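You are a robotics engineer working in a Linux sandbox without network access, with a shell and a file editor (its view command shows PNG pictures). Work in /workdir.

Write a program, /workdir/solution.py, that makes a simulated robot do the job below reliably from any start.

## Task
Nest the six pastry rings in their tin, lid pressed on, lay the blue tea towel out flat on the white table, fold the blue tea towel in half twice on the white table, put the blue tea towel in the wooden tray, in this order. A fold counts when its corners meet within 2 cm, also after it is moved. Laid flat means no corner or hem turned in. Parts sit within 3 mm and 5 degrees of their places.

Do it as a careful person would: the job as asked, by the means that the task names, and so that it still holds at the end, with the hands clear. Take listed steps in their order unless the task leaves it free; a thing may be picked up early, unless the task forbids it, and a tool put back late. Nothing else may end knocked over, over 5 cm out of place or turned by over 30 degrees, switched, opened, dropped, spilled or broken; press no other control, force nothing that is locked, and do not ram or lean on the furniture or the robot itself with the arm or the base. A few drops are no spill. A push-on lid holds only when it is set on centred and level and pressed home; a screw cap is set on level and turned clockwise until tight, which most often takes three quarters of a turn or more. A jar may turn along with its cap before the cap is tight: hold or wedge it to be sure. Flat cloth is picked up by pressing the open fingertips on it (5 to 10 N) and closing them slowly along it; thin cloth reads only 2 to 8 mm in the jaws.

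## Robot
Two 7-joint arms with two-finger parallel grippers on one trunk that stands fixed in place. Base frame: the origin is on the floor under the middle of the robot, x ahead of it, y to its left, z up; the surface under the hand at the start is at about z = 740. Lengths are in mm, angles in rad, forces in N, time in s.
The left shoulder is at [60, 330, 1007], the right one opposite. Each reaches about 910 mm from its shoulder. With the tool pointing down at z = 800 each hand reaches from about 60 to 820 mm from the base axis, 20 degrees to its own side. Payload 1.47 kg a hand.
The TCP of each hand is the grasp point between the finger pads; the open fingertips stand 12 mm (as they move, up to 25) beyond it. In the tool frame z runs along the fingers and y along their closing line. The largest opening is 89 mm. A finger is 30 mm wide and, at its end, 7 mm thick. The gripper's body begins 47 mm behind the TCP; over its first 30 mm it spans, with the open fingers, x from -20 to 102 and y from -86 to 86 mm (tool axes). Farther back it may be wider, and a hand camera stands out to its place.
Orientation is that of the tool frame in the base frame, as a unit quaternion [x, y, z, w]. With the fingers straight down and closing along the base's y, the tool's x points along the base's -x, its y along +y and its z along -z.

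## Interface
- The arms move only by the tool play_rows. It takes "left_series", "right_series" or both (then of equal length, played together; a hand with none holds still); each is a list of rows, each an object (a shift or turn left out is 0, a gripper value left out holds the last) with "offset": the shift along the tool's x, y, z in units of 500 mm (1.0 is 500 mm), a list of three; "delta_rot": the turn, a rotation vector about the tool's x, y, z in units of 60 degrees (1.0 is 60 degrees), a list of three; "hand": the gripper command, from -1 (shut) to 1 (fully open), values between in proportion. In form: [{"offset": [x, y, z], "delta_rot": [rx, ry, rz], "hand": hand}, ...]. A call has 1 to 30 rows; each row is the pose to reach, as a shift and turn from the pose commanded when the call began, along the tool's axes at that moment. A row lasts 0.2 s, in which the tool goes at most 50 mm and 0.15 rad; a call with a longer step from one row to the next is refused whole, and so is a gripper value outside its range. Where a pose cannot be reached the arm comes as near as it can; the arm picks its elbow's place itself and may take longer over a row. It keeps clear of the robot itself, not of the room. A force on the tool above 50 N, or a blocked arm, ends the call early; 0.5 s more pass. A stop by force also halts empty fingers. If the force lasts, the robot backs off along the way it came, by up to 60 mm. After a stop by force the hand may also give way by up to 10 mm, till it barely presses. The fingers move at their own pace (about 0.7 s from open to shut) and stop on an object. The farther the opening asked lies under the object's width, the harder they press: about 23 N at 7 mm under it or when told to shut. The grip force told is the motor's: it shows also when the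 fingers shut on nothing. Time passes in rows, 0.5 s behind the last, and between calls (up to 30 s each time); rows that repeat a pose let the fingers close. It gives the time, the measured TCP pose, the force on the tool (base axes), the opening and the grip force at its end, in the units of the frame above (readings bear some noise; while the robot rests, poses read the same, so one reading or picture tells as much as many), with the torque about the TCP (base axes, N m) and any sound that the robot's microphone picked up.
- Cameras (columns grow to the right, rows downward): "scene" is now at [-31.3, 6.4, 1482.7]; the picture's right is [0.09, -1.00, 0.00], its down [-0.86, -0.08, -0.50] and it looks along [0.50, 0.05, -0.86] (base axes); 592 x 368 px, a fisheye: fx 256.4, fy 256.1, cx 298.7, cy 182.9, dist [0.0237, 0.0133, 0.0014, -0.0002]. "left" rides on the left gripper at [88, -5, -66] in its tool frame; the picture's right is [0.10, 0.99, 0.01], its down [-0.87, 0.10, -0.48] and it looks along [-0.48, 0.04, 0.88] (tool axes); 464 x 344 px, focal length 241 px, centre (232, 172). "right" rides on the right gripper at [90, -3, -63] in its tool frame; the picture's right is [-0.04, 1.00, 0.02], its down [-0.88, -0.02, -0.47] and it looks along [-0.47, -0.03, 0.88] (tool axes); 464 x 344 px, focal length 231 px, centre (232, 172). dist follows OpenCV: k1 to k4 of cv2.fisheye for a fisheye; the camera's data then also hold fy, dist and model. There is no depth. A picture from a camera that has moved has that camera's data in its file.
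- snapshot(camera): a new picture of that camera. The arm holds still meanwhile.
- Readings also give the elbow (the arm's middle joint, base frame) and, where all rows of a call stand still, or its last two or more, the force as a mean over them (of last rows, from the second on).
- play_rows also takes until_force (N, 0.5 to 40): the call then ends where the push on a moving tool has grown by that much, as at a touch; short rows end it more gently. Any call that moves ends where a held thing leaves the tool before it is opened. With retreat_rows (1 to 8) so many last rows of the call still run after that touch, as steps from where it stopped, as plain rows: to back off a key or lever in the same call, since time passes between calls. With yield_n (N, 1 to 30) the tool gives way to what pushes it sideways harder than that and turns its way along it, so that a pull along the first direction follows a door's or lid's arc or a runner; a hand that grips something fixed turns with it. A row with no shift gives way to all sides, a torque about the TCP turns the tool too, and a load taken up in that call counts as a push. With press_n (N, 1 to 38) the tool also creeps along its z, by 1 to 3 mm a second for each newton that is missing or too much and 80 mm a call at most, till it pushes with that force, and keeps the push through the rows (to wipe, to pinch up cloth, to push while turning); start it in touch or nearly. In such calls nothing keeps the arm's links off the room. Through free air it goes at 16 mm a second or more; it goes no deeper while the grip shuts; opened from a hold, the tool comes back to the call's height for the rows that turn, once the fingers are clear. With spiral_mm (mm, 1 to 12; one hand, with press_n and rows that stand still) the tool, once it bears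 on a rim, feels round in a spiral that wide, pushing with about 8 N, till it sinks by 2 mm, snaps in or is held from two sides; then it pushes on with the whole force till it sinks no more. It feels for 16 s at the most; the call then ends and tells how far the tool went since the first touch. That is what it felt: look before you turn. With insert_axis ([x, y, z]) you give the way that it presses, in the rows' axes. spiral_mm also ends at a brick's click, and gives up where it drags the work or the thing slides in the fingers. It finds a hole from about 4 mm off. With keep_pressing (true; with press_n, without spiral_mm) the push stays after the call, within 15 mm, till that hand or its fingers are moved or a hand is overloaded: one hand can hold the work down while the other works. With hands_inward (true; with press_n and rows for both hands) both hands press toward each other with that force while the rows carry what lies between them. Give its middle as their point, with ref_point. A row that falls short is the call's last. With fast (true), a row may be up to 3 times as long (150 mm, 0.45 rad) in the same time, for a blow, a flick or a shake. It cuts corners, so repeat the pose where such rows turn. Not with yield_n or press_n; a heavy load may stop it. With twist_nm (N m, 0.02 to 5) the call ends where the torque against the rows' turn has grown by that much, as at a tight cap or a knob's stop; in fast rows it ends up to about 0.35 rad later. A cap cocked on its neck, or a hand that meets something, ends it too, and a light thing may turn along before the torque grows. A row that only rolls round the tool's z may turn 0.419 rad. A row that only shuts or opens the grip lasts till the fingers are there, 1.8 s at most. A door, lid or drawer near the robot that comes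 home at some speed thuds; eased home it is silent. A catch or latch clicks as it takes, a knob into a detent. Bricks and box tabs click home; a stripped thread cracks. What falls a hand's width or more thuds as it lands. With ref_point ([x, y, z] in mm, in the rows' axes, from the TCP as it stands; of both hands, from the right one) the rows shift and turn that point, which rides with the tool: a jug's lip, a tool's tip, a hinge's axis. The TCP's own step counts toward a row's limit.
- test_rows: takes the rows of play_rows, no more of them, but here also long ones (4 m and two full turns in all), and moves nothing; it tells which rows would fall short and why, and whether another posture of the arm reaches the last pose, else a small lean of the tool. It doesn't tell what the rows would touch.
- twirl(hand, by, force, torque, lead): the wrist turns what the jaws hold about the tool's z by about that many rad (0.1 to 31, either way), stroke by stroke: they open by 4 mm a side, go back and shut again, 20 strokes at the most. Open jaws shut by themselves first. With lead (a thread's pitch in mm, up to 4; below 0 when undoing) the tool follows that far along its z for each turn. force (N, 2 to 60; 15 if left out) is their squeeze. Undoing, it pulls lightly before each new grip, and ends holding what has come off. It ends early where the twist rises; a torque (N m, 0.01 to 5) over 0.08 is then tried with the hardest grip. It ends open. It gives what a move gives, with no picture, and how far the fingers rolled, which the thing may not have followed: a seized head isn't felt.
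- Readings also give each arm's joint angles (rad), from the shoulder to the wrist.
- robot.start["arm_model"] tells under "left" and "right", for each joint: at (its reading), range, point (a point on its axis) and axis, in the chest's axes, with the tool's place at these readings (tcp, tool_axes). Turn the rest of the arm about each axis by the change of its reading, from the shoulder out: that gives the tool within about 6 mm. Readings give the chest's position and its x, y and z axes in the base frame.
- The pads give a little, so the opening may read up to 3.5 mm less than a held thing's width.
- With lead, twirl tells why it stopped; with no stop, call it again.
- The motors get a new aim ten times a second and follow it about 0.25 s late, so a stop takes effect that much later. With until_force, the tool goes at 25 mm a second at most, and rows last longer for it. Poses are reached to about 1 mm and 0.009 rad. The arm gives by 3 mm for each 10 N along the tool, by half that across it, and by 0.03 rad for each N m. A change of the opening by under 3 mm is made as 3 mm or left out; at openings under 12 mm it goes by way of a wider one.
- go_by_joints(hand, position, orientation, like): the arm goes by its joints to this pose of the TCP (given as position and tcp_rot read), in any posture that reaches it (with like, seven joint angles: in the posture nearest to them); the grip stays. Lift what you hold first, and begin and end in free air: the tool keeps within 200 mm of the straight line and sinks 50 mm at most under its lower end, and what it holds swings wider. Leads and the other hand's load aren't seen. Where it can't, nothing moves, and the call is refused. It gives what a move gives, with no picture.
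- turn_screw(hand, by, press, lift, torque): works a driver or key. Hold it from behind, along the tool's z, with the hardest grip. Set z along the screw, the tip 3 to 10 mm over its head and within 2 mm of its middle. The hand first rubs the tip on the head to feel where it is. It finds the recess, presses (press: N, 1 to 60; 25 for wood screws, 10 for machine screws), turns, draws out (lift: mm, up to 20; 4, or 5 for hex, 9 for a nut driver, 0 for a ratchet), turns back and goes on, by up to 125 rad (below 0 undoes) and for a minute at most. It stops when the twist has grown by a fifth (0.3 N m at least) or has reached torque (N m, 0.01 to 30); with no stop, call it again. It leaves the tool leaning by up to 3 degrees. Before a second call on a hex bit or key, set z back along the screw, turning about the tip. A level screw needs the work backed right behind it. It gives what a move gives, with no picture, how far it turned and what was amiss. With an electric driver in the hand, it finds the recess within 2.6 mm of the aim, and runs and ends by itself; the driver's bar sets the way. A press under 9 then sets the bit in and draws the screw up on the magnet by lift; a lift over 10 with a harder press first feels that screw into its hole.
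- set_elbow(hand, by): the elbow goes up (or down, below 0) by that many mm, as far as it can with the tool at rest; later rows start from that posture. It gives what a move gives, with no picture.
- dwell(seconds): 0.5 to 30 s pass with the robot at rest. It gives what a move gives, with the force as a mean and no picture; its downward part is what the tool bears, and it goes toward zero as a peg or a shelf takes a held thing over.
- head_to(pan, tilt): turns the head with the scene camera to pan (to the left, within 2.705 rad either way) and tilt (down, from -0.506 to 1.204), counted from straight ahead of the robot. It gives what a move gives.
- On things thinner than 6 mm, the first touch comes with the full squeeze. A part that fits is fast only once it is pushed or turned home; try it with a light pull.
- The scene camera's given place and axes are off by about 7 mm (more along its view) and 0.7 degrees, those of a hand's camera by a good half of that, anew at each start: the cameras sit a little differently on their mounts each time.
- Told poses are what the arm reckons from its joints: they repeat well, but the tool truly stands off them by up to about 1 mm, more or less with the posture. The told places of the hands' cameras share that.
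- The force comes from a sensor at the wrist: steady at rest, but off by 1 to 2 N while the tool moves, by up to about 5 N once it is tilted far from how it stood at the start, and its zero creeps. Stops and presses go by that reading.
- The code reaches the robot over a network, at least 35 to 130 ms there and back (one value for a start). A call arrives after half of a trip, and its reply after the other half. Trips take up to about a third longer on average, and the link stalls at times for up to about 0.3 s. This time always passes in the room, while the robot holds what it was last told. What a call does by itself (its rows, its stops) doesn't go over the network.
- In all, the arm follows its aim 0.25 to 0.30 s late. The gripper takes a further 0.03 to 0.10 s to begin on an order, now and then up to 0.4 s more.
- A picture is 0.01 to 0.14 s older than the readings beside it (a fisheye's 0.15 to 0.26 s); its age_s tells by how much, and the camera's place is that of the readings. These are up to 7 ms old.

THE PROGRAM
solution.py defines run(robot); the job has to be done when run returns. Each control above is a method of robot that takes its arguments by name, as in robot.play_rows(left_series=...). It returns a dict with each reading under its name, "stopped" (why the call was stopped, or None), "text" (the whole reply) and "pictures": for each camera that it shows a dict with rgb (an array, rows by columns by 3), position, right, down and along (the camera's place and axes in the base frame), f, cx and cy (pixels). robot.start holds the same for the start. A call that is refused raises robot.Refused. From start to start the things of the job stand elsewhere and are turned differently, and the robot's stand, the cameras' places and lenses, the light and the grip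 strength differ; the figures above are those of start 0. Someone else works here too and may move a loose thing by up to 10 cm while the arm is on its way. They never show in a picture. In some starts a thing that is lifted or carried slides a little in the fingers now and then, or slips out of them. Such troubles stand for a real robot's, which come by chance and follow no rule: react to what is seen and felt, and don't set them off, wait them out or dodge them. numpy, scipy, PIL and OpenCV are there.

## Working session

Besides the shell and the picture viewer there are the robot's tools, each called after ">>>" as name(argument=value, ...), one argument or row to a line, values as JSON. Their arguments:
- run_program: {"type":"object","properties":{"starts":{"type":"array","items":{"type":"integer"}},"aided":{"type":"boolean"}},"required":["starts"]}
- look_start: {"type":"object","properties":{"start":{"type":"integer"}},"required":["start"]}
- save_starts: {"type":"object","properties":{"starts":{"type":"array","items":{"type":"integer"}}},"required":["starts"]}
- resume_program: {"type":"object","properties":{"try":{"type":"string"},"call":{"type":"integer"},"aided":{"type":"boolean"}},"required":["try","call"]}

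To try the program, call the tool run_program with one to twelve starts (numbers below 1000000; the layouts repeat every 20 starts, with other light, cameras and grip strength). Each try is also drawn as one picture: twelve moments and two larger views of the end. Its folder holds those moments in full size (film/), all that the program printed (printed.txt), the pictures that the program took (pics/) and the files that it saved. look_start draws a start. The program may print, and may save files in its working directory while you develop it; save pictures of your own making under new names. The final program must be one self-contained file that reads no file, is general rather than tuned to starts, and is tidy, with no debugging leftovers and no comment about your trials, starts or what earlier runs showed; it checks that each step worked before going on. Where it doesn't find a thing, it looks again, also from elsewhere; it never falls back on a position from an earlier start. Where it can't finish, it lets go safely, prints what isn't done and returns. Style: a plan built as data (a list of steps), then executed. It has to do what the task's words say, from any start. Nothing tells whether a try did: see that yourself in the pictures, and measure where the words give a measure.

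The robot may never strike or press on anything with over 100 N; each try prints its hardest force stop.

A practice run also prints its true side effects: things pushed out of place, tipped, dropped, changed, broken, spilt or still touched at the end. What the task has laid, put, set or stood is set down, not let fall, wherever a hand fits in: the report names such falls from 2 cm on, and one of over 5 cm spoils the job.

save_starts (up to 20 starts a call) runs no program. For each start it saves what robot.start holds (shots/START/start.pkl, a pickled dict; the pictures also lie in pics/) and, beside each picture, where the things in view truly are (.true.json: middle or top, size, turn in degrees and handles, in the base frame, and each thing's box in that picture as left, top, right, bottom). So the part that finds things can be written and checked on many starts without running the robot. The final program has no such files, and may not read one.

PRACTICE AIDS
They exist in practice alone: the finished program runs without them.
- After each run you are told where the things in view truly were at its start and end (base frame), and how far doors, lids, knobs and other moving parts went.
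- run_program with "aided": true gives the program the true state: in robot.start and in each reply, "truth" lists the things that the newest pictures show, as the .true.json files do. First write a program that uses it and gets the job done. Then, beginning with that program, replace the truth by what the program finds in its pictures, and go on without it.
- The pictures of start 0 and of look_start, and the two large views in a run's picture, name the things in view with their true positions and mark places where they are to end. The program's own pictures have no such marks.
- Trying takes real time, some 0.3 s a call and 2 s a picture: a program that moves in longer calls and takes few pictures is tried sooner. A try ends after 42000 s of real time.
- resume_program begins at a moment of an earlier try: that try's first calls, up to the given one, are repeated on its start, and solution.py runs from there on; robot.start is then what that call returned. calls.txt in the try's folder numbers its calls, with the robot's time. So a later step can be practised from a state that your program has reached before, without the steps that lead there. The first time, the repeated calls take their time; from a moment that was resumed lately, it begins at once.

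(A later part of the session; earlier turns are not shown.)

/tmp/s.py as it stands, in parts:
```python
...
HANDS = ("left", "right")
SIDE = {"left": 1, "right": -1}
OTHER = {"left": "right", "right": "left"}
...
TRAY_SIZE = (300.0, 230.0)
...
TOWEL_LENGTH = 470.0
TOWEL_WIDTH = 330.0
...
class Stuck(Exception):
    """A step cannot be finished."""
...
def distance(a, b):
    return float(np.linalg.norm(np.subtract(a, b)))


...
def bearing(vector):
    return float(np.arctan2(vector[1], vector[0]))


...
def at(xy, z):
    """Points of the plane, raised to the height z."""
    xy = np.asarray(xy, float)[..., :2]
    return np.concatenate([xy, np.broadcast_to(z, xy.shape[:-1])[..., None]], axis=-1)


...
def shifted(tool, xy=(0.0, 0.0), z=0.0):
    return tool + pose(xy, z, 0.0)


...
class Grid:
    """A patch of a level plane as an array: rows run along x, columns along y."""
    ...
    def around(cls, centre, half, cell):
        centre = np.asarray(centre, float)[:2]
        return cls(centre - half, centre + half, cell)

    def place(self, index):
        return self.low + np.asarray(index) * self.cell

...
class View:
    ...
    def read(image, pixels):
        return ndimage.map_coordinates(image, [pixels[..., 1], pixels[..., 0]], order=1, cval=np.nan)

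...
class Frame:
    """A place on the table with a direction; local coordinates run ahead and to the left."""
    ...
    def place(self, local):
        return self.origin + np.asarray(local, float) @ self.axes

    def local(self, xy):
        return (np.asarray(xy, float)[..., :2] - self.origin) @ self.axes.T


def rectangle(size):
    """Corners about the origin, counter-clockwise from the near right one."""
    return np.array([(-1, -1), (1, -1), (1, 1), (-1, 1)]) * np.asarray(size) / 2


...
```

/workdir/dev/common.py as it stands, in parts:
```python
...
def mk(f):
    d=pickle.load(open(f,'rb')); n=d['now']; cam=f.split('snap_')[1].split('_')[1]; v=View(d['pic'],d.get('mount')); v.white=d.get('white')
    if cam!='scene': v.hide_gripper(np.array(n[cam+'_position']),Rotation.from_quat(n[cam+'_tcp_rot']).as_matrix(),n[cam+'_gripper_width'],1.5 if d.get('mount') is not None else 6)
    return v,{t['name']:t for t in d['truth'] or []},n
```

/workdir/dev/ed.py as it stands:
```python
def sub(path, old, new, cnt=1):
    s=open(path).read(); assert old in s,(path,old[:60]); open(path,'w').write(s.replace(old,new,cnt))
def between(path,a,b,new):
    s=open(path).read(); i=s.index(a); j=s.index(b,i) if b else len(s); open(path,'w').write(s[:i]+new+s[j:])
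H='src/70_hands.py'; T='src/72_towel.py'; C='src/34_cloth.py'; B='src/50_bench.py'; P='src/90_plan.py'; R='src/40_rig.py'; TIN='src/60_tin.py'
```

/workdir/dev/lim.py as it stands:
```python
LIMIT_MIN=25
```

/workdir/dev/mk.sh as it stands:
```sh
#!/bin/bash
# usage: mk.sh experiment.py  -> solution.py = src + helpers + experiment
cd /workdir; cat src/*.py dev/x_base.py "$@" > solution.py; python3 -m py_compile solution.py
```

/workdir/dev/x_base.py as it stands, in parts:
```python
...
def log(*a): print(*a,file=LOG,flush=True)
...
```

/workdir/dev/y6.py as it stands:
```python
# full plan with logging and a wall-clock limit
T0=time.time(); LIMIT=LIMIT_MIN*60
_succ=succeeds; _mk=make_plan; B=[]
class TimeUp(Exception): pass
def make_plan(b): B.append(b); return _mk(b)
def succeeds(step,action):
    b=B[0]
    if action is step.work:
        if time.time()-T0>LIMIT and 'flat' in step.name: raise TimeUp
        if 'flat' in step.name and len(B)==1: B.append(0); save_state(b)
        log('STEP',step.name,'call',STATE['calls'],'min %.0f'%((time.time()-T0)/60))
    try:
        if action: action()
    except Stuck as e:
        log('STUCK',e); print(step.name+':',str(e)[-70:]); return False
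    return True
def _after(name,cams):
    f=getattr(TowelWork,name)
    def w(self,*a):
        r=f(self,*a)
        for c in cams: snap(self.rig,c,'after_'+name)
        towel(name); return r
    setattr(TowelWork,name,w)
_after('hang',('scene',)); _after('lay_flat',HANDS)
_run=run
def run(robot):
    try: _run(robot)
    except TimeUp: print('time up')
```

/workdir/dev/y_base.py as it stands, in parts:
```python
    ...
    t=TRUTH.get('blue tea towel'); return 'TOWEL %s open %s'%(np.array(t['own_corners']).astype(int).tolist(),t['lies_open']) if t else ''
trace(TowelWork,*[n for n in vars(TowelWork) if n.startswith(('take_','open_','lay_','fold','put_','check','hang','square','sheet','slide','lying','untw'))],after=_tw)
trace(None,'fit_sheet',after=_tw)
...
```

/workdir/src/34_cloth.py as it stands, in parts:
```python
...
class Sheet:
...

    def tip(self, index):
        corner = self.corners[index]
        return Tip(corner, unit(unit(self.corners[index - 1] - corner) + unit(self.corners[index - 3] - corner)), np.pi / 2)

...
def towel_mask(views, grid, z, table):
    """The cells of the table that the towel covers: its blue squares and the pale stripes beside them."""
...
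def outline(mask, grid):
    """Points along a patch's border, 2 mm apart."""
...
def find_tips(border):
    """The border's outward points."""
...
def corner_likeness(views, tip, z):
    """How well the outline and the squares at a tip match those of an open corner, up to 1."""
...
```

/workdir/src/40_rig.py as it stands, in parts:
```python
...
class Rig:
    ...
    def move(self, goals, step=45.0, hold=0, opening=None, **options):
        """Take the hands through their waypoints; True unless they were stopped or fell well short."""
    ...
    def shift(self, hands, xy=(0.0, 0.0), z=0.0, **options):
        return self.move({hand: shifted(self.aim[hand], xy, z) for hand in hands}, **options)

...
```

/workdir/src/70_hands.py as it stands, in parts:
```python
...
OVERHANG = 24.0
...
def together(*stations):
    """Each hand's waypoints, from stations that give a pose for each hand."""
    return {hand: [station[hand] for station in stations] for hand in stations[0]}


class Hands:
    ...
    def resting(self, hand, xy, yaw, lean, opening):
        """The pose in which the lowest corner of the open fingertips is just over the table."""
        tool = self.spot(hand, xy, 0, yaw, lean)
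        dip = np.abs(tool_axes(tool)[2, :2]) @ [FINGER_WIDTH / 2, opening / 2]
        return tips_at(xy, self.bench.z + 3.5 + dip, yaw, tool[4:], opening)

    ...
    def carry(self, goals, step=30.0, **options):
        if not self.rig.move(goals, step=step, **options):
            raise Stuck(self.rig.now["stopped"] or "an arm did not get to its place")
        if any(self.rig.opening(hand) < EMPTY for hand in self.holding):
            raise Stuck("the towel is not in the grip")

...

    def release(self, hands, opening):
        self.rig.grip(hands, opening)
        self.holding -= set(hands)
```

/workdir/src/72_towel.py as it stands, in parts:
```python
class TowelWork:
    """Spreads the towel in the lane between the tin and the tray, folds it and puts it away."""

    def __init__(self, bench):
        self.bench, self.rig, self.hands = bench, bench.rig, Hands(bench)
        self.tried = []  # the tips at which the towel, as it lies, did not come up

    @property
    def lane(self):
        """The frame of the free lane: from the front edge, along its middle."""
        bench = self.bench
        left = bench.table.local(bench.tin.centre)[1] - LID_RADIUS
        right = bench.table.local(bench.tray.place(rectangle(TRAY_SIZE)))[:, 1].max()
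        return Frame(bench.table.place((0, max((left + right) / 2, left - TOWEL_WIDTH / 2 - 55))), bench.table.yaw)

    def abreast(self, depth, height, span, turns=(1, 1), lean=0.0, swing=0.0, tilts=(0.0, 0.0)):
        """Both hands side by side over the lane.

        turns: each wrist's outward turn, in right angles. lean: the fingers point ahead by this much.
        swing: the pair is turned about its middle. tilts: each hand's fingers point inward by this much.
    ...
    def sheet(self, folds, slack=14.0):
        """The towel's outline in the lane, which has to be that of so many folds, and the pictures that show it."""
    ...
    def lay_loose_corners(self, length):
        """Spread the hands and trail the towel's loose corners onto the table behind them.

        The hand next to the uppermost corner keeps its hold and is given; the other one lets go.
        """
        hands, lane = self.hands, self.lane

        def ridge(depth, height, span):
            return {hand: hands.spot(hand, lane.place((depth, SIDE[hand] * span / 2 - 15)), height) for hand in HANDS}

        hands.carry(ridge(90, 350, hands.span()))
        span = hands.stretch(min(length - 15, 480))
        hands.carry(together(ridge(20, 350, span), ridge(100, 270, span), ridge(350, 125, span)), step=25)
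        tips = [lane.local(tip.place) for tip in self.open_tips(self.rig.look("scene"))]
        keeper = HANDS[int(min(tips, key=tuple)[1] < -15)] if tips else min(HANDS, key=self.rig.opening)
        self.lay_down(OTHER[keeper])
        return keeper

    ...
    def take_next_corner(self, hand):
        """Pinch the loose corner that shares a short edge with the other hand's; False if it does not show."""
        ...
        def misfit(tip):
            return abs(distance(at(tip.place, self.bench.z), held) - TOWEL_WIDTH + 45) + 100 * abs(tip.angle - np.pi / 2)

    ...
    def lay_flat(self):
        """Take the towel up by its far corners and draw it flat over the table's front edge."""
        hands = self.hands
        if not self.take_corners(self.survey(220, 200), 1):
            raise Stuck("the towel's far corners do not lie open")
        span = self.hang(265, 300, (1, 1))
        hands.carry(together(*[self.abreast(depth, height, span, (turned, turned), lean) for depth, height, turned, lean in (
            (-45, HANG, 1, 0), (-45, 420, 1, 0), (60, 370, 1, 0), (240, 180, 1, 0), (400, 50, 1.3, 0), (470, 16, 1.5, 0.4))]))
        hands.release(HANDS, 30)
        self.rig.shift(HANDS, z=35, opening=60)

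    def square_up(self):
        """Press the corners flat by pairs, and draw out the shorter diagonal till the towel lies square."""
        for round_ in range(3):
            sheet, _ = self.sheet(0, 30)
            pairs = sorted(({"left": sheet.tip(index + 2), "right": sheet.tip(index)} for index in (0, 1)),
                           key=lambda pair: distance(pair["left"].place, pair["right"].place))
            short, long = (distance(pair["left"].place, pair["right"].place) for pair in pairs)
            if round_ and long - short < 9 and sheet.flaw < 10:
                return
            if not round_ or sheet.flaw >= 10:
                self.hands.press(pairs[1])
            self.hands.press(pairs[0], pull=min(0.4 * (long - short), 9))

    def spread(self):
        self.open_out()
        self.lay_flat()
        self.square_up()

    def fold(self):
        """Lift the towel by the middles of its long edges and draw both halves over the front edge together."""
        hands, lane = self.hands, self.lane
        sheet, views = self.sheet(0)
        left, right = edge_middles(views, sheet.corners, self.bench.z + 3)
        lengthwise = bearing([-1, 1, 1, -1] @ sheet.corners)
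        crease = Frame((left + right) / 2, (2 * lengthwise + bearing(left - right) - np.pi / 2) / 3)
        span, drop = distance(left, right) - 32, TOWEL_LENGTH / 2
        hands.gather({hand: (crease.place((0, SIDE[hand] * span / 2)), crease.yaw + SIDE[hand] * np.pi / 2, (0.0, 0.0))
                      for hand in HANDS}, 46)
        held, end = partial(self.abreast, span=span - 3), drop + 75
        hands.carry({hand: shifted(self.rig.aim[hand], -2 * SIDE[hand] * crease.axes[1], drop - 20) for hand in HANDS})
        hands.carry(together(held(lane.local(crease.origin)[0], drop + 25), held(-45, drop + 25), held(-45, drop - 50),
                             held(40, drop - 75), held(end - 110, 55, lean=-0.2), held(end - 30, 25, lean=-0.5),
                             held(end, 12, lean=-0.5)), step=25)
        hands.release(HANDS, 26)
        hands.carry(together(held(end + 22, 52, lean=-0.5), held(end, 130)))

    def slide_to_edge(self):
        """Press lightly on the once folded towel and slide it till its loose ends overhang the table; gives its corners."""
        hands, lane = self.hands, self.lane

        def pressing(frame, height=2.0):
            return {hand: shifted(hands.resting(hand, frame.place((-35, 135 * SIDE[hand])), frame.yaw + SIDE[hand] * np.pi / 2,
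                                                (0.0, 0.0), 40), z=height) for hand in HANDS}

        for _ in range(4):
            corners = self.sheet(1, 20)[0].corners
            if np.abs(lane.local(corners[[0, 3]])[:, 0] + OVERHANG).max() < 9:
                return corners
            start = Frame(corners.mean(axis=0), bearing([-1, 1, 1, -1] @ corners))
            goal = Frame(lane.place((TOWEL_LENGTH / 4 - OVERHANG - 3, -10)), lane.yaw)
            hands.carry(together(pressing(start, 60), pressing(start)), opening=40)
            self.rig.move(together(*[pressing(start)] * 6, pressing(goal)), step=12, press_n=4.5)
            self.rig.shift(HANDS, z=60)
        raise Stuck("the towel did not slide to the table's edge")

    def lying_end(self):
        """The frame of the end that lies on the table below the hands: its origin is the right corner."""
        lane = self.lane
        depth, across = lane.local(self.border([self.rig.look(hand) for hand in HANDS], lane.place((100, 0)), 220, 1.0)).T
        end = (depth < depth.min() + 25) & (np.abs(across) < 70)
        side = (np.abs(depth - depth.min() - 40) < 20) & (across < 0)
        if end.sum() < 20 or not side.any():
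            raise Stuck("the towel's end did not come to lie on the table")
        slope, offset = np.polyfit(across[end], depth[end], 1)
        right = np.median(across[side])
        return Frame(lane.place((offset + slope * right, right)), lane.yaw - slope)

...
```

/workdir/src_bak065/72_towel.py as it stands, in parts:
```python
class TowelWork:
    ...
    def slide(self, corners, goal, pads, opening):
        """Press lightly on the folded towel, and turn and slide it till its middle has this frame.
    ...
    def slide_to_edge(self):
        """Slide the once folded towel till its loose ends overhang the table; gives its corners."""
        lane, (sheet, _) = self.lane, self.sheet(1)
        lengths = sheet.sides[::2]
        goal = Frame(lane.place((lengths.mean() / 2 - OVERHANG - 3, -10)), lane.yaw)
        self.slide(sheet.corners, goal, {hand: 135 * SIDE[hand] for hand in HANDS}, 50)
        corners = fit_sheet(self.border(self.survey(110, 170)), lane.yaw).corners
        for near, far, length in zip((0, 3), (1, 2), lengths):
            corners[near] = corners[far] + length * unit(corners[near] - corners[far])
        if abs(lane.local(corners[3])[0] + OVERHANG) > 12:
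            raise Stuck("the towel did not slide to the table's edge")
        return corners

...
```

```bash
cd /workdir && python3 - <<'E'
exec(open('dev/ed.py').read())
sub(H,'''    def release(self, hands, opening):''','''    def slide(self, start, goal, ahead):
        """Press lightly on the towel, this far ahead of its middle, and slide it from one frame to another."""
        def pressing(frame, height=2.0):
            return {hand: shifted(self.resting(hand, frame.place((ahead, 135 * SIDE[hand])), frame.yaw + SIDE[hand] * np.pi / 2,
                                               (0.0, 0.0), 40), z=height) for hand in HANDS}

        self.carry(together(pressing(start, 60), pressing(start)), opening=40)
        self.rig.move(together(*[pressing(start)] * 6, pressing(goal), pressing(goal)), step=10, press_n=4.5)
        self.rig.shift(HANDS, z=60)

    def release(self, hands, opening):''')
between(T,'''        hands, lane = self.hands, self.lane

        def pressing(frame''','''        for _ in range(4):
            corners = self.sheet(1, 20)''','''        lane = self.lane
''')
between(T,'''            corners = self.sheet(1, 20)''','''        raise Stuck("the towel did not slide''','''            sheet, _ = self.sheet(1, 20)
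            if np.abs(lane.local(sheet.corners[[0, 3]])[:, 0] + OVERHANG).max() < 9:
                return sheet.corners
            self.hands.slide(sheet.frame, Frame(lane.place((TOWEL_LENGTH / 4 - OVERHANG - 3, -10)), lane.yaw), -35)
''')
sub(T,'"""Press lightly on the once folded towel and slide it till','"""Slide the once folded towel till')
sub(C,'''    def tip(self, index):''','''    @property
    def frame(self):
        return Frame(self.corners.mean(axis=0), bearing([-1, 1, 1, -1] @ self.corners))

    def tip(self, index):''')
sub(T,'''        lengthwise = bearing([-1, 1, 1, -1] @ sheet.corners)
        crease = Frame((left + right) / 2, (2 * lengthwise + bearing''','''        crease = Frame((left + right) / 2, (2 * sheet.frame.yaw + bearing''')
sub(T,'''    def square_up(self):''','''    def draw_back(self):
        """Draw the flat towel back by its near end, which unrolls the tips that were pinched."""
        start = self.sheet(0, 30)[0].frame
        self.hands.slide(start, Frame(start.place((-24, 0)), start.yaw), 38 - TOWEL_LENGTH / 2)

    def square_up(self):''')
sub(T,'''        self.lay_flat()
        self.square_up()''','''        self.lay_flat()
        self.draw_back()
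        self.square_up()''')
sub(T,"(400, 50, 1.3, 0), (470, 16, 1.5, 0.4)","(410, 50, 1.3, 0), (480, 16, 1.5, 0.4)")
E
for d in runs/05[0-9]_* runs/06[0-5]_*; do python3 dev/lg.py $d 2>/dev/null | grep "T lay_flat" | cut -c1-100; done; cat dev/common.py; cat > dev/t24.py <<'E'
import sys,glob,pickle
exec(open('/workdir/dev/common.py').read())
E
```

```text
s70 T lay_flat 517,158,1 503,-153,21 47,-164,3 60,160,13 open 0.98 top 762.0 sides [311,456,324,457]
s61 T lay_flat 43,-169,6 51,156,11 507,154,19 509,-159,9 open 1.0 top 765.0 sides [325,456,313,466]
s70 T lay_flat 45,-160,7 61,170,11 520,156,7 511,-159,8 open 0.99 top 757.0 sides [331,459,315,465]
s79 T lay_flat 46,-157,3 58,166,9 521,164,10 512,-156,8 open 1.0 top 758.0 sides [323,462,320,465]
s88 T lay_flat 47,-158,3 58,167,7 520,157,10 510,-163,9 open 1.0 top 757.0 sides [325,461,320,463]
s66 T lay_flat 41,176,3 46,-152,10 504,-164,10 510,148,0 open 0.98 top 753.0 sides [328,458,312,469]
s78 T lay_flat 495,164,10 492,-150,22 40,-177,1 31,150,6 open 0.98 top 755.0 sides [314,453,327,463]
s72 T lay_flat 22,161,1 27,-167,0 493,-161,0 484,158,0 open 0.99 top 742.0 sides [327,466,319,462]
s67 T lay_flat 492,161,7 481,-154,1 20,-157,9 31,165,13 open 0.99 top 743.0 sides [315,461,322,460]
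s67 T lay_flat 492,156,10 495,-156,0 45,-195,10 29,126,0 open 0.99 top 750.0 sides [311,452,321,464]
import sys,glob,pickle,json,time
for _f in sorted(glob.glob('/workdir/src/*.py')): exec(compile(open(_f).read(),_f,'exec'))
def shot(i):
    s=pickle.load(open(f'/workdir/shots/{i}/start.pkl','rb')); th={}
    for c in ('scene','left','right'):
        for t in json.load(open(f'/workdir/shots/{i}/pics/000_{c}.true.json'))['things']: th[t['name']]=t
    return s,th
def load(f):
    d=pickle.load(open(f,'rb')); return d['pic'],{t['name']:t for t in d['truth'] or []},d['now']
def show(ims,cols,out='/workdir/view/a.png',sc=1,labels=None,flip=True):
    o=[]
    for k,im in enumerate(ims):
        im=np.clip(im,0,255).astype(np.uint8)
        if im.ndim==2: im=np.dstack([im]*3)
        if flip: im=im[::-1,::-1]
        im=cv2.resize(np.ascontiguousarray(im[:,:,::-1]),None,fx=sc,fy=sc,interpolation=cv2.INTER_AREA if sc<1 else cv2.INTER_CUBIC)
        if labels is not None: cv2.putText(im,str(labels[k]),(4,14),0,0.45,(0,255,255),1)
        o.append(im)
    H=max(i.shape[0] for i in o);W=max(i.shape[1] for i in o)
    o=[cv2.copyMakeBorder(i,0,H-i.shape[0],0,W-i.shape[1],0) for i in o]
    while len(o)%cols: o.append(np.zeros_like(o[0]))
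    cv2.imwrite(out,np.vstack([np.hstack(o[j:j+cols]) for j in range(0,len(o),cols)]))
def alltruth(d):
    t={}
    for f in sorted(glob.glob(d+'/snap*.pkl'))[:13][::-1]: t.update(load(f)[1])
    return t
def mk(f):
    d=pickle.load(open(f,'rb')); n=d['now']; cam=f.split('snap_')[1].split('_')[1]; v=View(d['pic'],d.get('mount')); v.white=d.get('white')
    if cam!='scene': v.hide_gripper(np.array(n[cam+'_position']),Rotation.from_quat(n[cam+'_tcp_rot']).as_matrix(),n[cam+'_gripper_width'],1.5 if d.get('mount') is not None else 6)
    return v,{t['name']:t for t in d['truth'] or []},n
```

```bash
cd /workdir && cat > dev/t24.py <<'E'
import sys,glob,pickle,ast,os
exec(open('/workdir/dev/common.py').read())
for f in sorted(glob.glob('runs/0[5-7]*/snap*take_next_corner.pkl')):
    d=os.path.dirname(f); S=[l for l in open(d+'/log.txt') if l.startswith('STATE')]
    if not S: continue
    s=ast.literal_eval(S[0].split(' ',2)[2]); tab=Frame(np.array(s['table'][0]),s['table'][1]); z=s['z']
    v,T,n=mk(f); hand=f.split('snap_')[1].split('_')[1]
    if hand=='scene' or 'blue tea towel' not in T: continue
    held=np.array(n[OTHER[hand]+'_position'])+[0,0,-24]
    tray=Frame(np.array(s['tray'][0]),s['tray'][1]); left=tab.local(s['tin'])[1]-37; right=tab.local(tray.place(rectangle(TRAY_SIZE)))[:,1].max()
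    lane=Frame(tab.place((0,max((left+right)/2,left-220))),tab.yaw)
    g=Grid.around(lane.place((250,0)),380,1.5)
    try: bd=outline(towel_mask([v],g,z+3,tab),g)
    except Stuck: print(f,'none'); continue
    c=np.array(T['blue tea towel']['own_corners'],float)
    print(d[5:]+f.split('snap_')[1][:4].rjust(5),' | '.join('d%d a%.2f L%.2f off%d'%(distance(at(t.place,z),held)-285,t.angle,corner_likeness([v],t,z+3),np.linalg.norm(c[:,:2]-t.place,axis=1).min()) for t in find_tips(bd) if lane.local(t.place)[0]<260))
E
python3 dev/t24.py
```

```text
051_start11 063_ d91 a1.66 L0.66 off126 | d114 a1.39 L0.72 off14 | d6 a1.61 L0.95 off4 | d-111 a0.57 L0.84 off129
051_start11 090_ d79 a1.68 L0.74 off12 | d89 a2.03 L0.82 off103 | d-35 a1.56 L0.77 off8 | d-159 a0.99 L0.60 off51
051_start12 054_ d163 a1.53 L0.75 off68 | d160 a2.39 L0.62 off23 | d111 a2.51 L0.91 off0 | d15 a1.61 L0.74 off9 | d-158 a0.56 L0.73 off52 | d-159 a1.69 L0.70 off48
051_start5 058_ d138 a1.68 L0.63 off65 | d125 a1.64 L0.77 off3 | d-32 a1.56 L0.93 off5 | d-121 a0.31 L0.55 off114
051_start5 073_ d141 a1.63 L0.94 off12 | d19 a1.58 L0.78 off12 | d-155 a0.62 L0.59 off58 | d141 a1.68 L0.70 off91
051_start8 059_ d46 a1.70 L0.67 off85 | d83 a1.88 L0.94 off158 | d-125 a0.52 L0.80 off109
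065_start31 051_ d-85 a0.76 L0.75 off2
065_start31 068_ d-38 a1.60 L0.77 off9 | d132 a1.80 L0.90 off22 | d109 a1.75 L0.91 off18
065_start32 055_ d104 a1.66 L0.94 off4 | d-92 a1.57 L0.75 off2
065_start32 062_ d6 a0.57 L0.73 off132 | d-48 a1.66 L0.94 off8
065_start35 057_ d-50 a1.62 L0.79 off1
065_start35 102_ d-23 a2.32 L0.69 off39
065_start41 051_ d129 a1.54 L0.95 off1
065_start41 073_ d157 a1.12 L0.78 off63 | d140 a1.58 L0.95 off3
065_start45 057_ d-45 a1.72 L0.82 off2 | d122 a1.61 L0.94 off3
065_start47 049_ d-106 a2.21 L0.69 off75
065_start47 066_ d137 a1.55 L0.77 off1
072_start45 018_ d-18 a2.29 L0.71 off24
072_start45 030_ d-24 a1.67 L0.75 off12
```

```bash
cd /workdir && python3 - <<'E'
exec(open('dev/ed.py').read())
sub(T,"- TOWEL_WIDTH + 45) + 100 * abs","- TOWEL_WIDTH + 70) + 50 * abs")
E
echo "LIMIT_MIN=33" > dev/lim.py; sed -i "s/'slide','lying','untw'/'slide','lying','untw','draw_'/" dev/y_base.py; bash dev/mk.sh dev/y_base.py dev/lim.py dev/y6.py; nproc
```

```text
2
```

>>> run_program(
  starts=[52,65,50,61,48,51,55,63],
  aided=true,
)

```text
start 52: the program ran to its end; ended at 642 s after 347 calls; force stops 0; side effects: none; picture: runs/075_start52/film.png
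truly, at the start (base frame, mm): smallest pastry ring middle [496.0, 101.0, 758.0], turned 93.0 degrees; very small pastry ring middle [382.0, -237.0, 758.0], turned -166.0 degrees; small pastry ring middle [597.0, 5.0, 758.0], turned 66.0 degrees; medium pastry ring middle [436.0, 31.0, 758.0], turned -80.0 degrees; large pastry ring middle [455.0, -59.0, 758.0], turned -5.0 degrees; largest pastry ring middle [370.0, -331.0, 758.0], turned -97.0 degrees; tin lid middle [509.0, 193.0, 757.0], turned -103.0 degrees; blue tea towel middle [641.0, -216.0, 765.0], its own corners [[739.0, -103.0, 765.0], [744.0, -202.0, 744.0], [547.0, -325.0, 744.0], [575.0, -144.0, 771.0]], 23% lying open; white table top [728.0, 169.0, 743.0], turned -95.0 degrees; linen tray top [590.0, -509.0, 749.0], turned -100.0 degrees; ring tin middle [611.0, 84.0, 762.0], turned -134.0 degrees; green t-shirt middle [635.0, 359.0, 772.0], its own corners (two of the hem, then the upper outer ends) [[681.0, 296.0, 745.0], [597.0, 341.0, 744.0], [704.0, 411.0, 744.0], [683.0, 371.0, 780.0]], the middle of its top edge [674.0, 380.0, 772.0], 22% lying open
truly, at the end (base frame, mm): tin lid middle [615.0, 83.0, 787.0], turned -103.0 degrees; blue tea towel middle [592.0, -510.0, 755.0], its own corners [[503.0, -412.0, 754.0], [521.0, -398.0, 752.0], [509.0, -396.0, 750.0], [505.0, -413.0, 756.0]], 25% lying open; white table top [728.0, 169.0, 743.0], turned -95.0 degrees; linen tray top [590.0, -509.0, 749.0], turned -100.0 degrees
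fold the towel in half again: ommanded pose now lies on the row's line, as far along as the tool got
Done.

start 65: the program ran to its end; ended at 919 s after 497 calls; force stops 0; side effects: none; picture: runs/075_start65/film.png
truly, at the start (base frame, mm): smallest pastry ring middle [494.0, -46.0, 758.0], turned -124.0 degrees; very small pastry ring middle [404.0, -17.0, 758.0], turned 89.0 degrees; small pastry ring middle [413.0, -287.0, 758.0], turned -68.0 degrees; medium pastry ring middle [441.0, -185.0, 758.0], turned -72.0 degrees; large pastry ring middle [603.0, 31.0, 758.0], turned 87.0 degrees; largest pastry ring middle [478.0, -303.0, 758.0], turned -103.0 degrees; tin lid middle [455.0, 276.0, 757.0], turned -19.0 degrees; blue tea towel middle [604.0, -164.0, 768.0], its own corners [[694.0, -71.0, 744.0], [698.0, -166.0, 745.0], [481.0, -225.0, 744.0], [682.0, -138.0, 777.0]], 18% lying open; white table top [734.0, 210.0, 743.0], turned -94.0 degrees; linen tray top [579.0, -485.0, 749.0], turned -92.0 degrees; wooden tray middle [579.0, -485.0, 758.0], turned -92.0 degrees; ring tin middle [637.0, 119.0, 762.0], turned -105.0 degrees; green t-shirt middle [639.0, 398.0, 772.0], its own corners (two of the hem, then the upper outer ends) [[686.0, 336.0, 745.0], [601.0, 380.0, 745.0], [707.0, 452.0, 744.0], [687.0, 411.0, 780.0]], the middle of its top edge [678.0, 420.0, 772.0], 22% lying open
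truly, at the end (base frame, mm): tin lid middle [640.0, 118.0, 787.0], turned -20.0 degrees; blue tea towel middle [718.0, -148.0, 749.0], its own corners [[665.0, 25.0, 746.0], [637.0, -304.0, 744.0], [659.0, -300.0, 744.0], [674.0, 8.0, 751.0]], 42% lying open; white table top [734.0, 210.0, 743.0], turned -94.0 degrees; linen tray top [579.0, -485.0, 749.0], turned -92.0 degrees; ring tin middle [640.0, 118.0, 762.0], turned -105.0 degrees; wooden tray middle [579.0, -485.0, 758.0], turned -92.0 degrees
fold the towel in half again: ommanded pose now lies on the row's line, as far along as the tool got
fold the towel in half again: an arm did not get to its place
fold the towel in half: the towel does not lie squarely folded
lay the towel out flat: the towel does not lie flat
fold the towel in half: an arm did not get to its place
lay the towel out flat: the towel does not lie flat
time up

start 50: the program ran to its end; ended at 882 s after 455 calls; force stops 0; side effects: none; picture: runs/075_start50/film.png
truly, at the start (base frame, mm): smallest pastry ring middle [294.0, -119.0, 763.0], turned -157.0 degrees; very small pastry ring middle [364.0, -86.0, 763.0], turned 152.0 degrees; small pastry ring middle [524.0, 116.0, 763.0], turned -133.0 degrees; medium pastry ring middle [355.0, -296.0, 763.0], turned -104.0 degrees; large pastry ring middle [273.0, -365.0, 763.0], turned -139.0 degrees; largest pastry ring middle [357.0, -389.0, 763.0], turned -74.0 degrees; tin lid middle [416.0, 15.0, 762.0], turned 115.0 degrees; blue tea towel middle [555.0, -281.0, 770.0], its own corners [[648.0, -175.0, 749.0], [645.0, -254.0, 777.0], [447.0, -386.0, 752.0], [611.0, -255.0, 786.0]], 19% lying open; white table top [651.0, 106.0, 748.0],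 turned -97.0 degrees; linen tray top [411.0, -588.0, 754.0], turned -100.0 degrees; ring tin middle [551.0, 29.0, 767.0], turned -68.0 degrees; wooden tray middle [411.0, -588.0, 763.0], turned -100.0 degrees; green t-shirt middle [564.0, 298.0, 777.0], its own corners (two of the hem, then the upper outer ends) [[608.0, 234.0, 750.0], [525.0, 282.0, 749.0], [635.0, 349.0, 749.0], [613.0, 309.0, 785.0]], the middle of its top edge [604.0, 319.0, 777.0], 22% lying open
truly, at the end (base frame, mm): tin lid middle [555.0, 27.0, 792.0], turned 115.0 degrees; blue tea towel middle [550.0, -180.0, 750.0], its own corners [[756.0, -387.0, 753.0], [757.0, -93.0, 750.0], [348.0, 24.0, 749.0], [290.0, -301.0, 749.0]], 99% lying open; white table top [651.0, 106.0, 748.0], turned -97.0 degrees; linen tray top [411.0, -588.0, 754.0], turned -100.0 degrees; wooden tray middle [411.0, -588.0, 763.0], turned -100.0 degrees
press the lid on: a part did not go into its place
press the lid on: a part was not in the grip
lay the towel out flat: the towel's far corners do not lie open
lay the towel out flat: an arm did not get to its place
lay the towel out flat: the towel does not lie flat
time up

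start 61: the program ran to its end; ended at 774 s after 404 calls; force stops 0; side effects: none; picture: runs/075_start61/film.png
truly, at the start (base frame, mm): smallest pastry ring middle [216.0, -105.0, 755.0], turned 157.0 degrees; very small pastry ring middle [342.0, 108.0, 755.0], turned 133.0 degrees; small pastry ring middle [484.0, 111.0, 755.0], turned -119.0 degrees; medium pastry ring middle [306.0, -34.0, 755.0], turned 166.0 degrees; large pastry ring middle [354.0, 206.0, 755.0], turned -99.0 degrees; largest pastry ring middle [328.0, -202.0, 755.0], turned -94.0 degrees; tin lid middle [383.0, 297.0, 754.0], turned -33.0 degrees; blue tea towel middle [469.0, -25.0, 765.0], its own corners [[562.0, 70.0, 742.0], [576.0, -19.0, 741.0], [366.0, -115.0, 741.0], [527.0, 20.0, 784.0]], 18% lying open; white table top [580.0, 320.0, 740.0], turned -94.0 degrees; linen tray top [425.0, -375.0, 746.0], turned -96.0 degrees; ring tin middle [486.0, 218.0, 759.0], turned -150.0 degrees; green t-shirt middle [484.0, 508.0, 769.0], its own corners (two of the hem, then the upper outer ends) [[531.0, 447.0, 742.0], [446.0, 490.0, 742.0], [551.0, 562.0, 741.0], [532.0, 521.0, 777.0]], the middle of its top edge [522.0, 530.0, 769.0], 22% lying open
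truly, at the end (base frame, mm): tin lid middle [489.0, 219.0, 784.0], turned -33.0 degrees; blue tea towel middle [420.0, -368.0, 751.0], its own corners [[310.0, -286.0, 754.0], [321.0, -276.0, 755.0], [313.0, -277.0, 747.0], [317.0, -312.0, 764.0]], 25% lying open; white table top [580.0, 320.0, 740.0], turned -94.0 degrees; linen tray top [425.0, -375.0, 746.0], turned -96.0 degrees; green t-shirt middle [484.0, 508.0, 769.0], its own corners (two of the hem, then the upper outer ends) [[531.0, 447.0, 742.0], [446.0, 490.0, 742.0], [551.0, 562.0, 741.0], [532.0, 521.0, 777.0]], the middle of its top edge [522.0, 530.0, 769.0], 22% lying open; wooden tray middle [425.0, -375.0, 755.0], turned -96.0 degrees
lay the towel out flat: the towel's far corners do not lie open
fold the towel in half again: an arm did not get to its place
Done.

start 48: the program ran to its end; ended at 546 s after 304 calls; force stops 0; side effects: none; picture: runs/075_start48/film.png
truly, at the start (base frame, mm): smallest pastry ring middle [474.0, 29.0, 747.0], turned -151.0 degrees; very small pastry ring middle [306.0, 112.0, 747.0], turned 53.0 degrees; small pastry ring middle [300.0, -129.0, 747.0], turned 176.0 degrees; medium pastry ring middle [362.0, 27.0, 747.0], turned 71.0 degrees; large pastry ring middle [490.0, -241.0, 747.0], turned -107.0 degrees; largest pastry ring middle [308.0, -233.0, 747.0], turned 128.0 degrees; tin lid middle [352.0, 178.0, 746.0], turned 179.0 degrees; blue tea towel middle [499.0, -67.0, 756.0], its own corners [[614.0, 8.0, 737.0], [578.0, -75.0, 740.0], [382.0, -146.0, 733.0], [582.0, -14.0, 780.0]], 16% lying open; white table top [566.0, 264.0, 732.0], turned -90.0 degrees; linen tray top [441.0, -435.0, 738.0], turned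 -87.0 degrees; ring tin middle [479.0, 169.0, 751.0], turned -139.0 degrees; wooden tray middle [441.0, -435.0, 747.0], turned -87.0 degrees; green t-shirt middle [456.0, 444.0, 760.0], its own corners (two of the hem, then the upper outer ends) [[508.0, 386.0, 733.0], [419.0, 423.0, 733.0], [519.0, 503.0, 733.0], [503.0, 461.0, 768.0]], the middle of its top edge [492.0, 469.0, 761.0], 22% lying open
truly, at the end (base frame, mm): tin lid middle [481.0, 169.0, 776.0], turned 179.0 degrees; blue tea towel middle [432.0, -437.0, 743.0], its own corners [[315.0, -362.0, 748.0], [326.0, -359.0, 739.0], [326.0, -359.0, 740.0], [315.0, -362.0, 747.0]], 25% lying open; white table top [566.0, 264.0, 732.0], turned -90.0 degrees; linen tray top [441.0, -435.0, 738.0], turned -87.0 degrees; green t-shirt middle [456.0, 444.0, 760.0], its own corners (two of the hem, then the upper outer ends) [[508.0, 386.0, 733.0], [419.0, 423.0, 733.0], [519.0, 503.0, 733.0], [503.0, 461.0, 768.0]], the middle of its top edge [492.0, 469.0, 761.0], 22% lying open; wooden tray middle [441.0, -435.0, 747.0], turned -87.0 degrees
Done.

start 51: the program ran to its end; ended at 1021 s after 559 calls; force stops 0; side effects: none; picture: runs/075_start51/film.png
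truly, at the start (base frame, mm): smallest pastry ring middle [465.0, 265.0, 747.0], turned -40.0 degrees; very small pastry ring middle [307.0, 222.0, 747.0], turned -88.0 degrees; small pastry ring middle [463.0, 19.0, 747.0], turned -161.0 degrees; medium pastry ring middle [334.0, -43.0, 747.0], turned 29.0 degrees; large pastry ring middle [349.0, -108.0, 747.0], turned 42.0 degrees; largest pastry ring middle [367.0, -189.0, 747.0], turned -27.0 degrees; tin lid middle [405.0, 120.0, 746.0], turned 2.0 degrees; blue tea towel middle [547.0, -86.0, 753.0], its own corners [[629.0, 32.0, 735.0], [657.0, -62.0, 733.0], [446.0, -185.0, 733.0], [561.0, -93.0, 792.0]], 20% lying open; white table top [611.0, 288.0, 732.0], turned -85.0 degrees; linen tray top [567.0, -378.0, 738.0], turned -78.0 degrees; ring tin middle [513.0, 174.0, 751.0], turned -108.0 degrees; wooden tray middle [567.0, -378.0, 747.0], turned -78.0 degrees; green t-shirt middle [487.0, 459.0, 761.0], its own corners (two of the hem, then the upper outer ends) [[544.0, 405.0, 734.0], [453.0, 435.0, 734.0], [546.0, 523.0, 734.0], [533.0, 479.0, 769.0]], the middle of its top edge [522.0, 487.0, 762.0], 22% lying open
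truly, at the end (base frame, mm): tin lid middle [514.0, 175.0, 777.0], turned 3.0 degrees; blue tea towel middle [387.0, -112.0, 741.0], its own corners [[457.0, -131.0, 734.0], [478.0, -213.0, 733.0], [392.0, 84.0, 733.0], [420.0, 71.0, 736.0]], 36% lying open; white table top [611.0, 288.0, 732.0], turned -85.0 degrees; linen tray top [567.0, -378.0, 738.0], turned -78.0 degrees; green t-shirt middle [487.0, 459.0, 761.0], its own corners (two of the hem, then the upper outer ends) [[544.0, 405.0, 734.0], [453.0, 435.0, 734.0], [546.0, 523.0, 734.0], [533.0, 479.0, 769.0]], the middle of its top edge [522.0, 487.0, 762.0], 22% lying open
nest the smallest ring: the ring stays off centre
nest the smallest ring: a part was not found
lay the towel out flat: the towel's far corners do not lie open
lay the towel out flat: the towel's far corners do not lie open
lay the towel out flat: the towel's far corners do not lie open
time up

start 55: the program ran to its end; ended at 802 s after 455 calls; force stops 0; side effects: none; picture: runs/075_start55/film.png
truly, at the start (base frame, mm): smallest pastry ring middle [318.0, -199.0, 748.0], turned -40.0 degrees; very small pastry ring middle [436.0, 339.0, 748.0], turned 92.0 degrees; small pastry ring middle [350.0, 280.0, 748.0], turned -139.0 degrees; medium pastry ring middle [350.0, -51.0, 748.0], turned -81.0 degrees; large pastry ring middle [351.0, 147.0, 748.0], turned -122.0 degrees; largest pastry ring middle [386.0, -219.0, 748.0], turned -85.0 degrees; tin lid middle [523.0, 127.0, 747.0], turned 103.0 degrees; blue tea towel middle [544.0, -58.0, 756.0], its own corners [[619.0, 41.0, 733.0], [642.0, -49.0, 735.0], [440.0, -174.0, 733.0], [608.0, -9.0, 789.0]], 19% lying open; white table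 top [558.0, 334.0, 733.0], turned -85.0 degrees; linen tray top [563.0, -342.0, 739.0], turned -70.0 degrees; ring tin middle [466.0, 236.0, 752.0], turned -56.0 degrees; green t-shirt middle [433.0, 504.0, 761.0], its own corners (two of the hem, then the upper outer ends) [[490.0, 451.0, 734.0], [398.0, 480.0, 734.0], [491.0, 569.0, 734.0], [478.0, 525.0, 769.0]], the middle of its top edge [467.0, 532.0, 762.0], 22% lying open
truly, at the end (base frame, mm): tin lid middle [467.0, 237.0, 777.0], turned 103.0 degrees; blue tea towel middle [559.0, -346.0, 744.0], its own corners [[424.0, -319.0, 739.0], [426.0, -330.0, 746.0], [425.0, -330.0, 742.0], [429.0, -326.0, 741.0]], 25% lying open; white table top [558.0, 334.0, 733.0], turned -85.0 degrees; linen tray top [563.0, -342.0, 739.0], turned -70.0 degrees; ring tin middle [467.0, 237.0, 752.0], turned -56.0 degrees; wooden tray middle [563.0, -342.0, 748.0], turned -70.0 degrees; green t-shirt middle [433.0, 504.0, 761.0], its own corners (two of the hem, then the upper outer ends) [[490.0, 451.0, 734.0], [398.0, 480.0, 734.0], [491.0, 569.0, 734.0], [478.0, 525.0, 769.0]], the middle of its top edge [467.0, 532.0, 762.0], 22% lying open
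lay the towel out flat: an arm did not get to its place
put the towel in the tray: the towel does not lie folded in the tray
fold the towel in half again: the towel does not lie squarely folded
fold the towel in half: the towel does not lie squarely folded
lay the towel out flat: the towel does not lie flat
time up

start 63: the program ran to its end; ended at 1442 s after 1003 calls; force stops 0; side effects: none; picture: runs/075_start63/film.png
truly, at the start (base frame, mm): smallest pastry ring middle [644.0, 36.0, 753.0], turned -161.0 degrees; very small pastry ring middle [348.0, 234.0, 753.0], turned -179.0 degrees; small pastry ring middle [403.0, 197.0, 753.0], turned -147.0 degrees; medium pastry ring middle [417.0, -45.0, 753.0], turned 40.0 degrees; large pastry ring middle [375.0, -262.0, 753.0], turned 9.0 degrees; largest pastry ring middle [452.0, -274.0, 753.0], turned -81.0 degrees; tin lid middle [428.0, 104.0, 752.0], turned -98.0 degrees; blue tea towel middle [574.0, -76.0, 761.0], its own corners [[654.0, 28.0, 739.0], [672.0, -65.0, 751.0], [457.0, -170.0, 739.0], [617.0, -34.0, 784.0]], 20% lying open; white table top [621.0, 264.0, 738.0], turned -85.0 degrees; linen tray top [575.0, -458.0, 744.0], turned -86.0 degrees; ring tin middle [527.0, 166.0, 757.0], turned -84.0 degrees; green t-shirt middle [497.0, 435.0, 766.0], its own corners (two of the hem, then the upper outer ends) [[553.0, 381.0, 740.0], [462.0, 411.0, 739.0], [555.0, 499.0, 739.0], [542.0, 455.0, 775.0]], the middle of its top edge [531.0, 463.0, 767.0], 22% lying open; wooden tray middle [575.0, -458.0, 753.0], turned -86.0 degrees
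truly, at the end (base frame, mm): smallest pastry ring middle [644.0, 36.0, 753.0], turned -161.0 degrees; very small pastry ring middle [306.0, 217.0, 752.0], turned 111.0 degrees; small pastry ring middle [541.0, 191.0, 757.0], turned -149.0 degrees; large pastry ring middle [542.0, 192.0, 757.0], turned -1.0 degrees; tin lid middle [428.0, 104.0, 752.0], turned -98.0 degrees; blue tea towel middle [574.0, -76.0, 761.0], its own corners [[654.0, 28.0, 739.0], [672.0, -65.0, 751.0], [457.0, -170.0, 739.0], [617.0, -34.0, 784.0]], 20% lying open; white table top [621.0, 264.0, 738.0], turned -85.0 degrees; linen tray top [575.0, -458.0, 744.0], turned -86.0 degrees; ring tin middle [541.0, 191.0, 757.0], turned -86.0 degrees
nest the largest ring: a part was not in the grip
nest the large ring: the tin was no longer in its place
nest the large ring: a part was not found
nest the large ring: a part was not found
nest the very small ring: a part was not in the grip
nest the very small ring: a part was not found
nest the very small ring: a part was not found
nest the very small ring: a part was not found
nest the very small ring: a part was not found
nest the very small ring: a part was not found
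nest the very small ring: a part was not found
Not done: nest the very small ring; nest the smallest ring; press the lid on; lay the towel out flat; fold the towel in half; fold the towel in half again; put the towel in the tray
```

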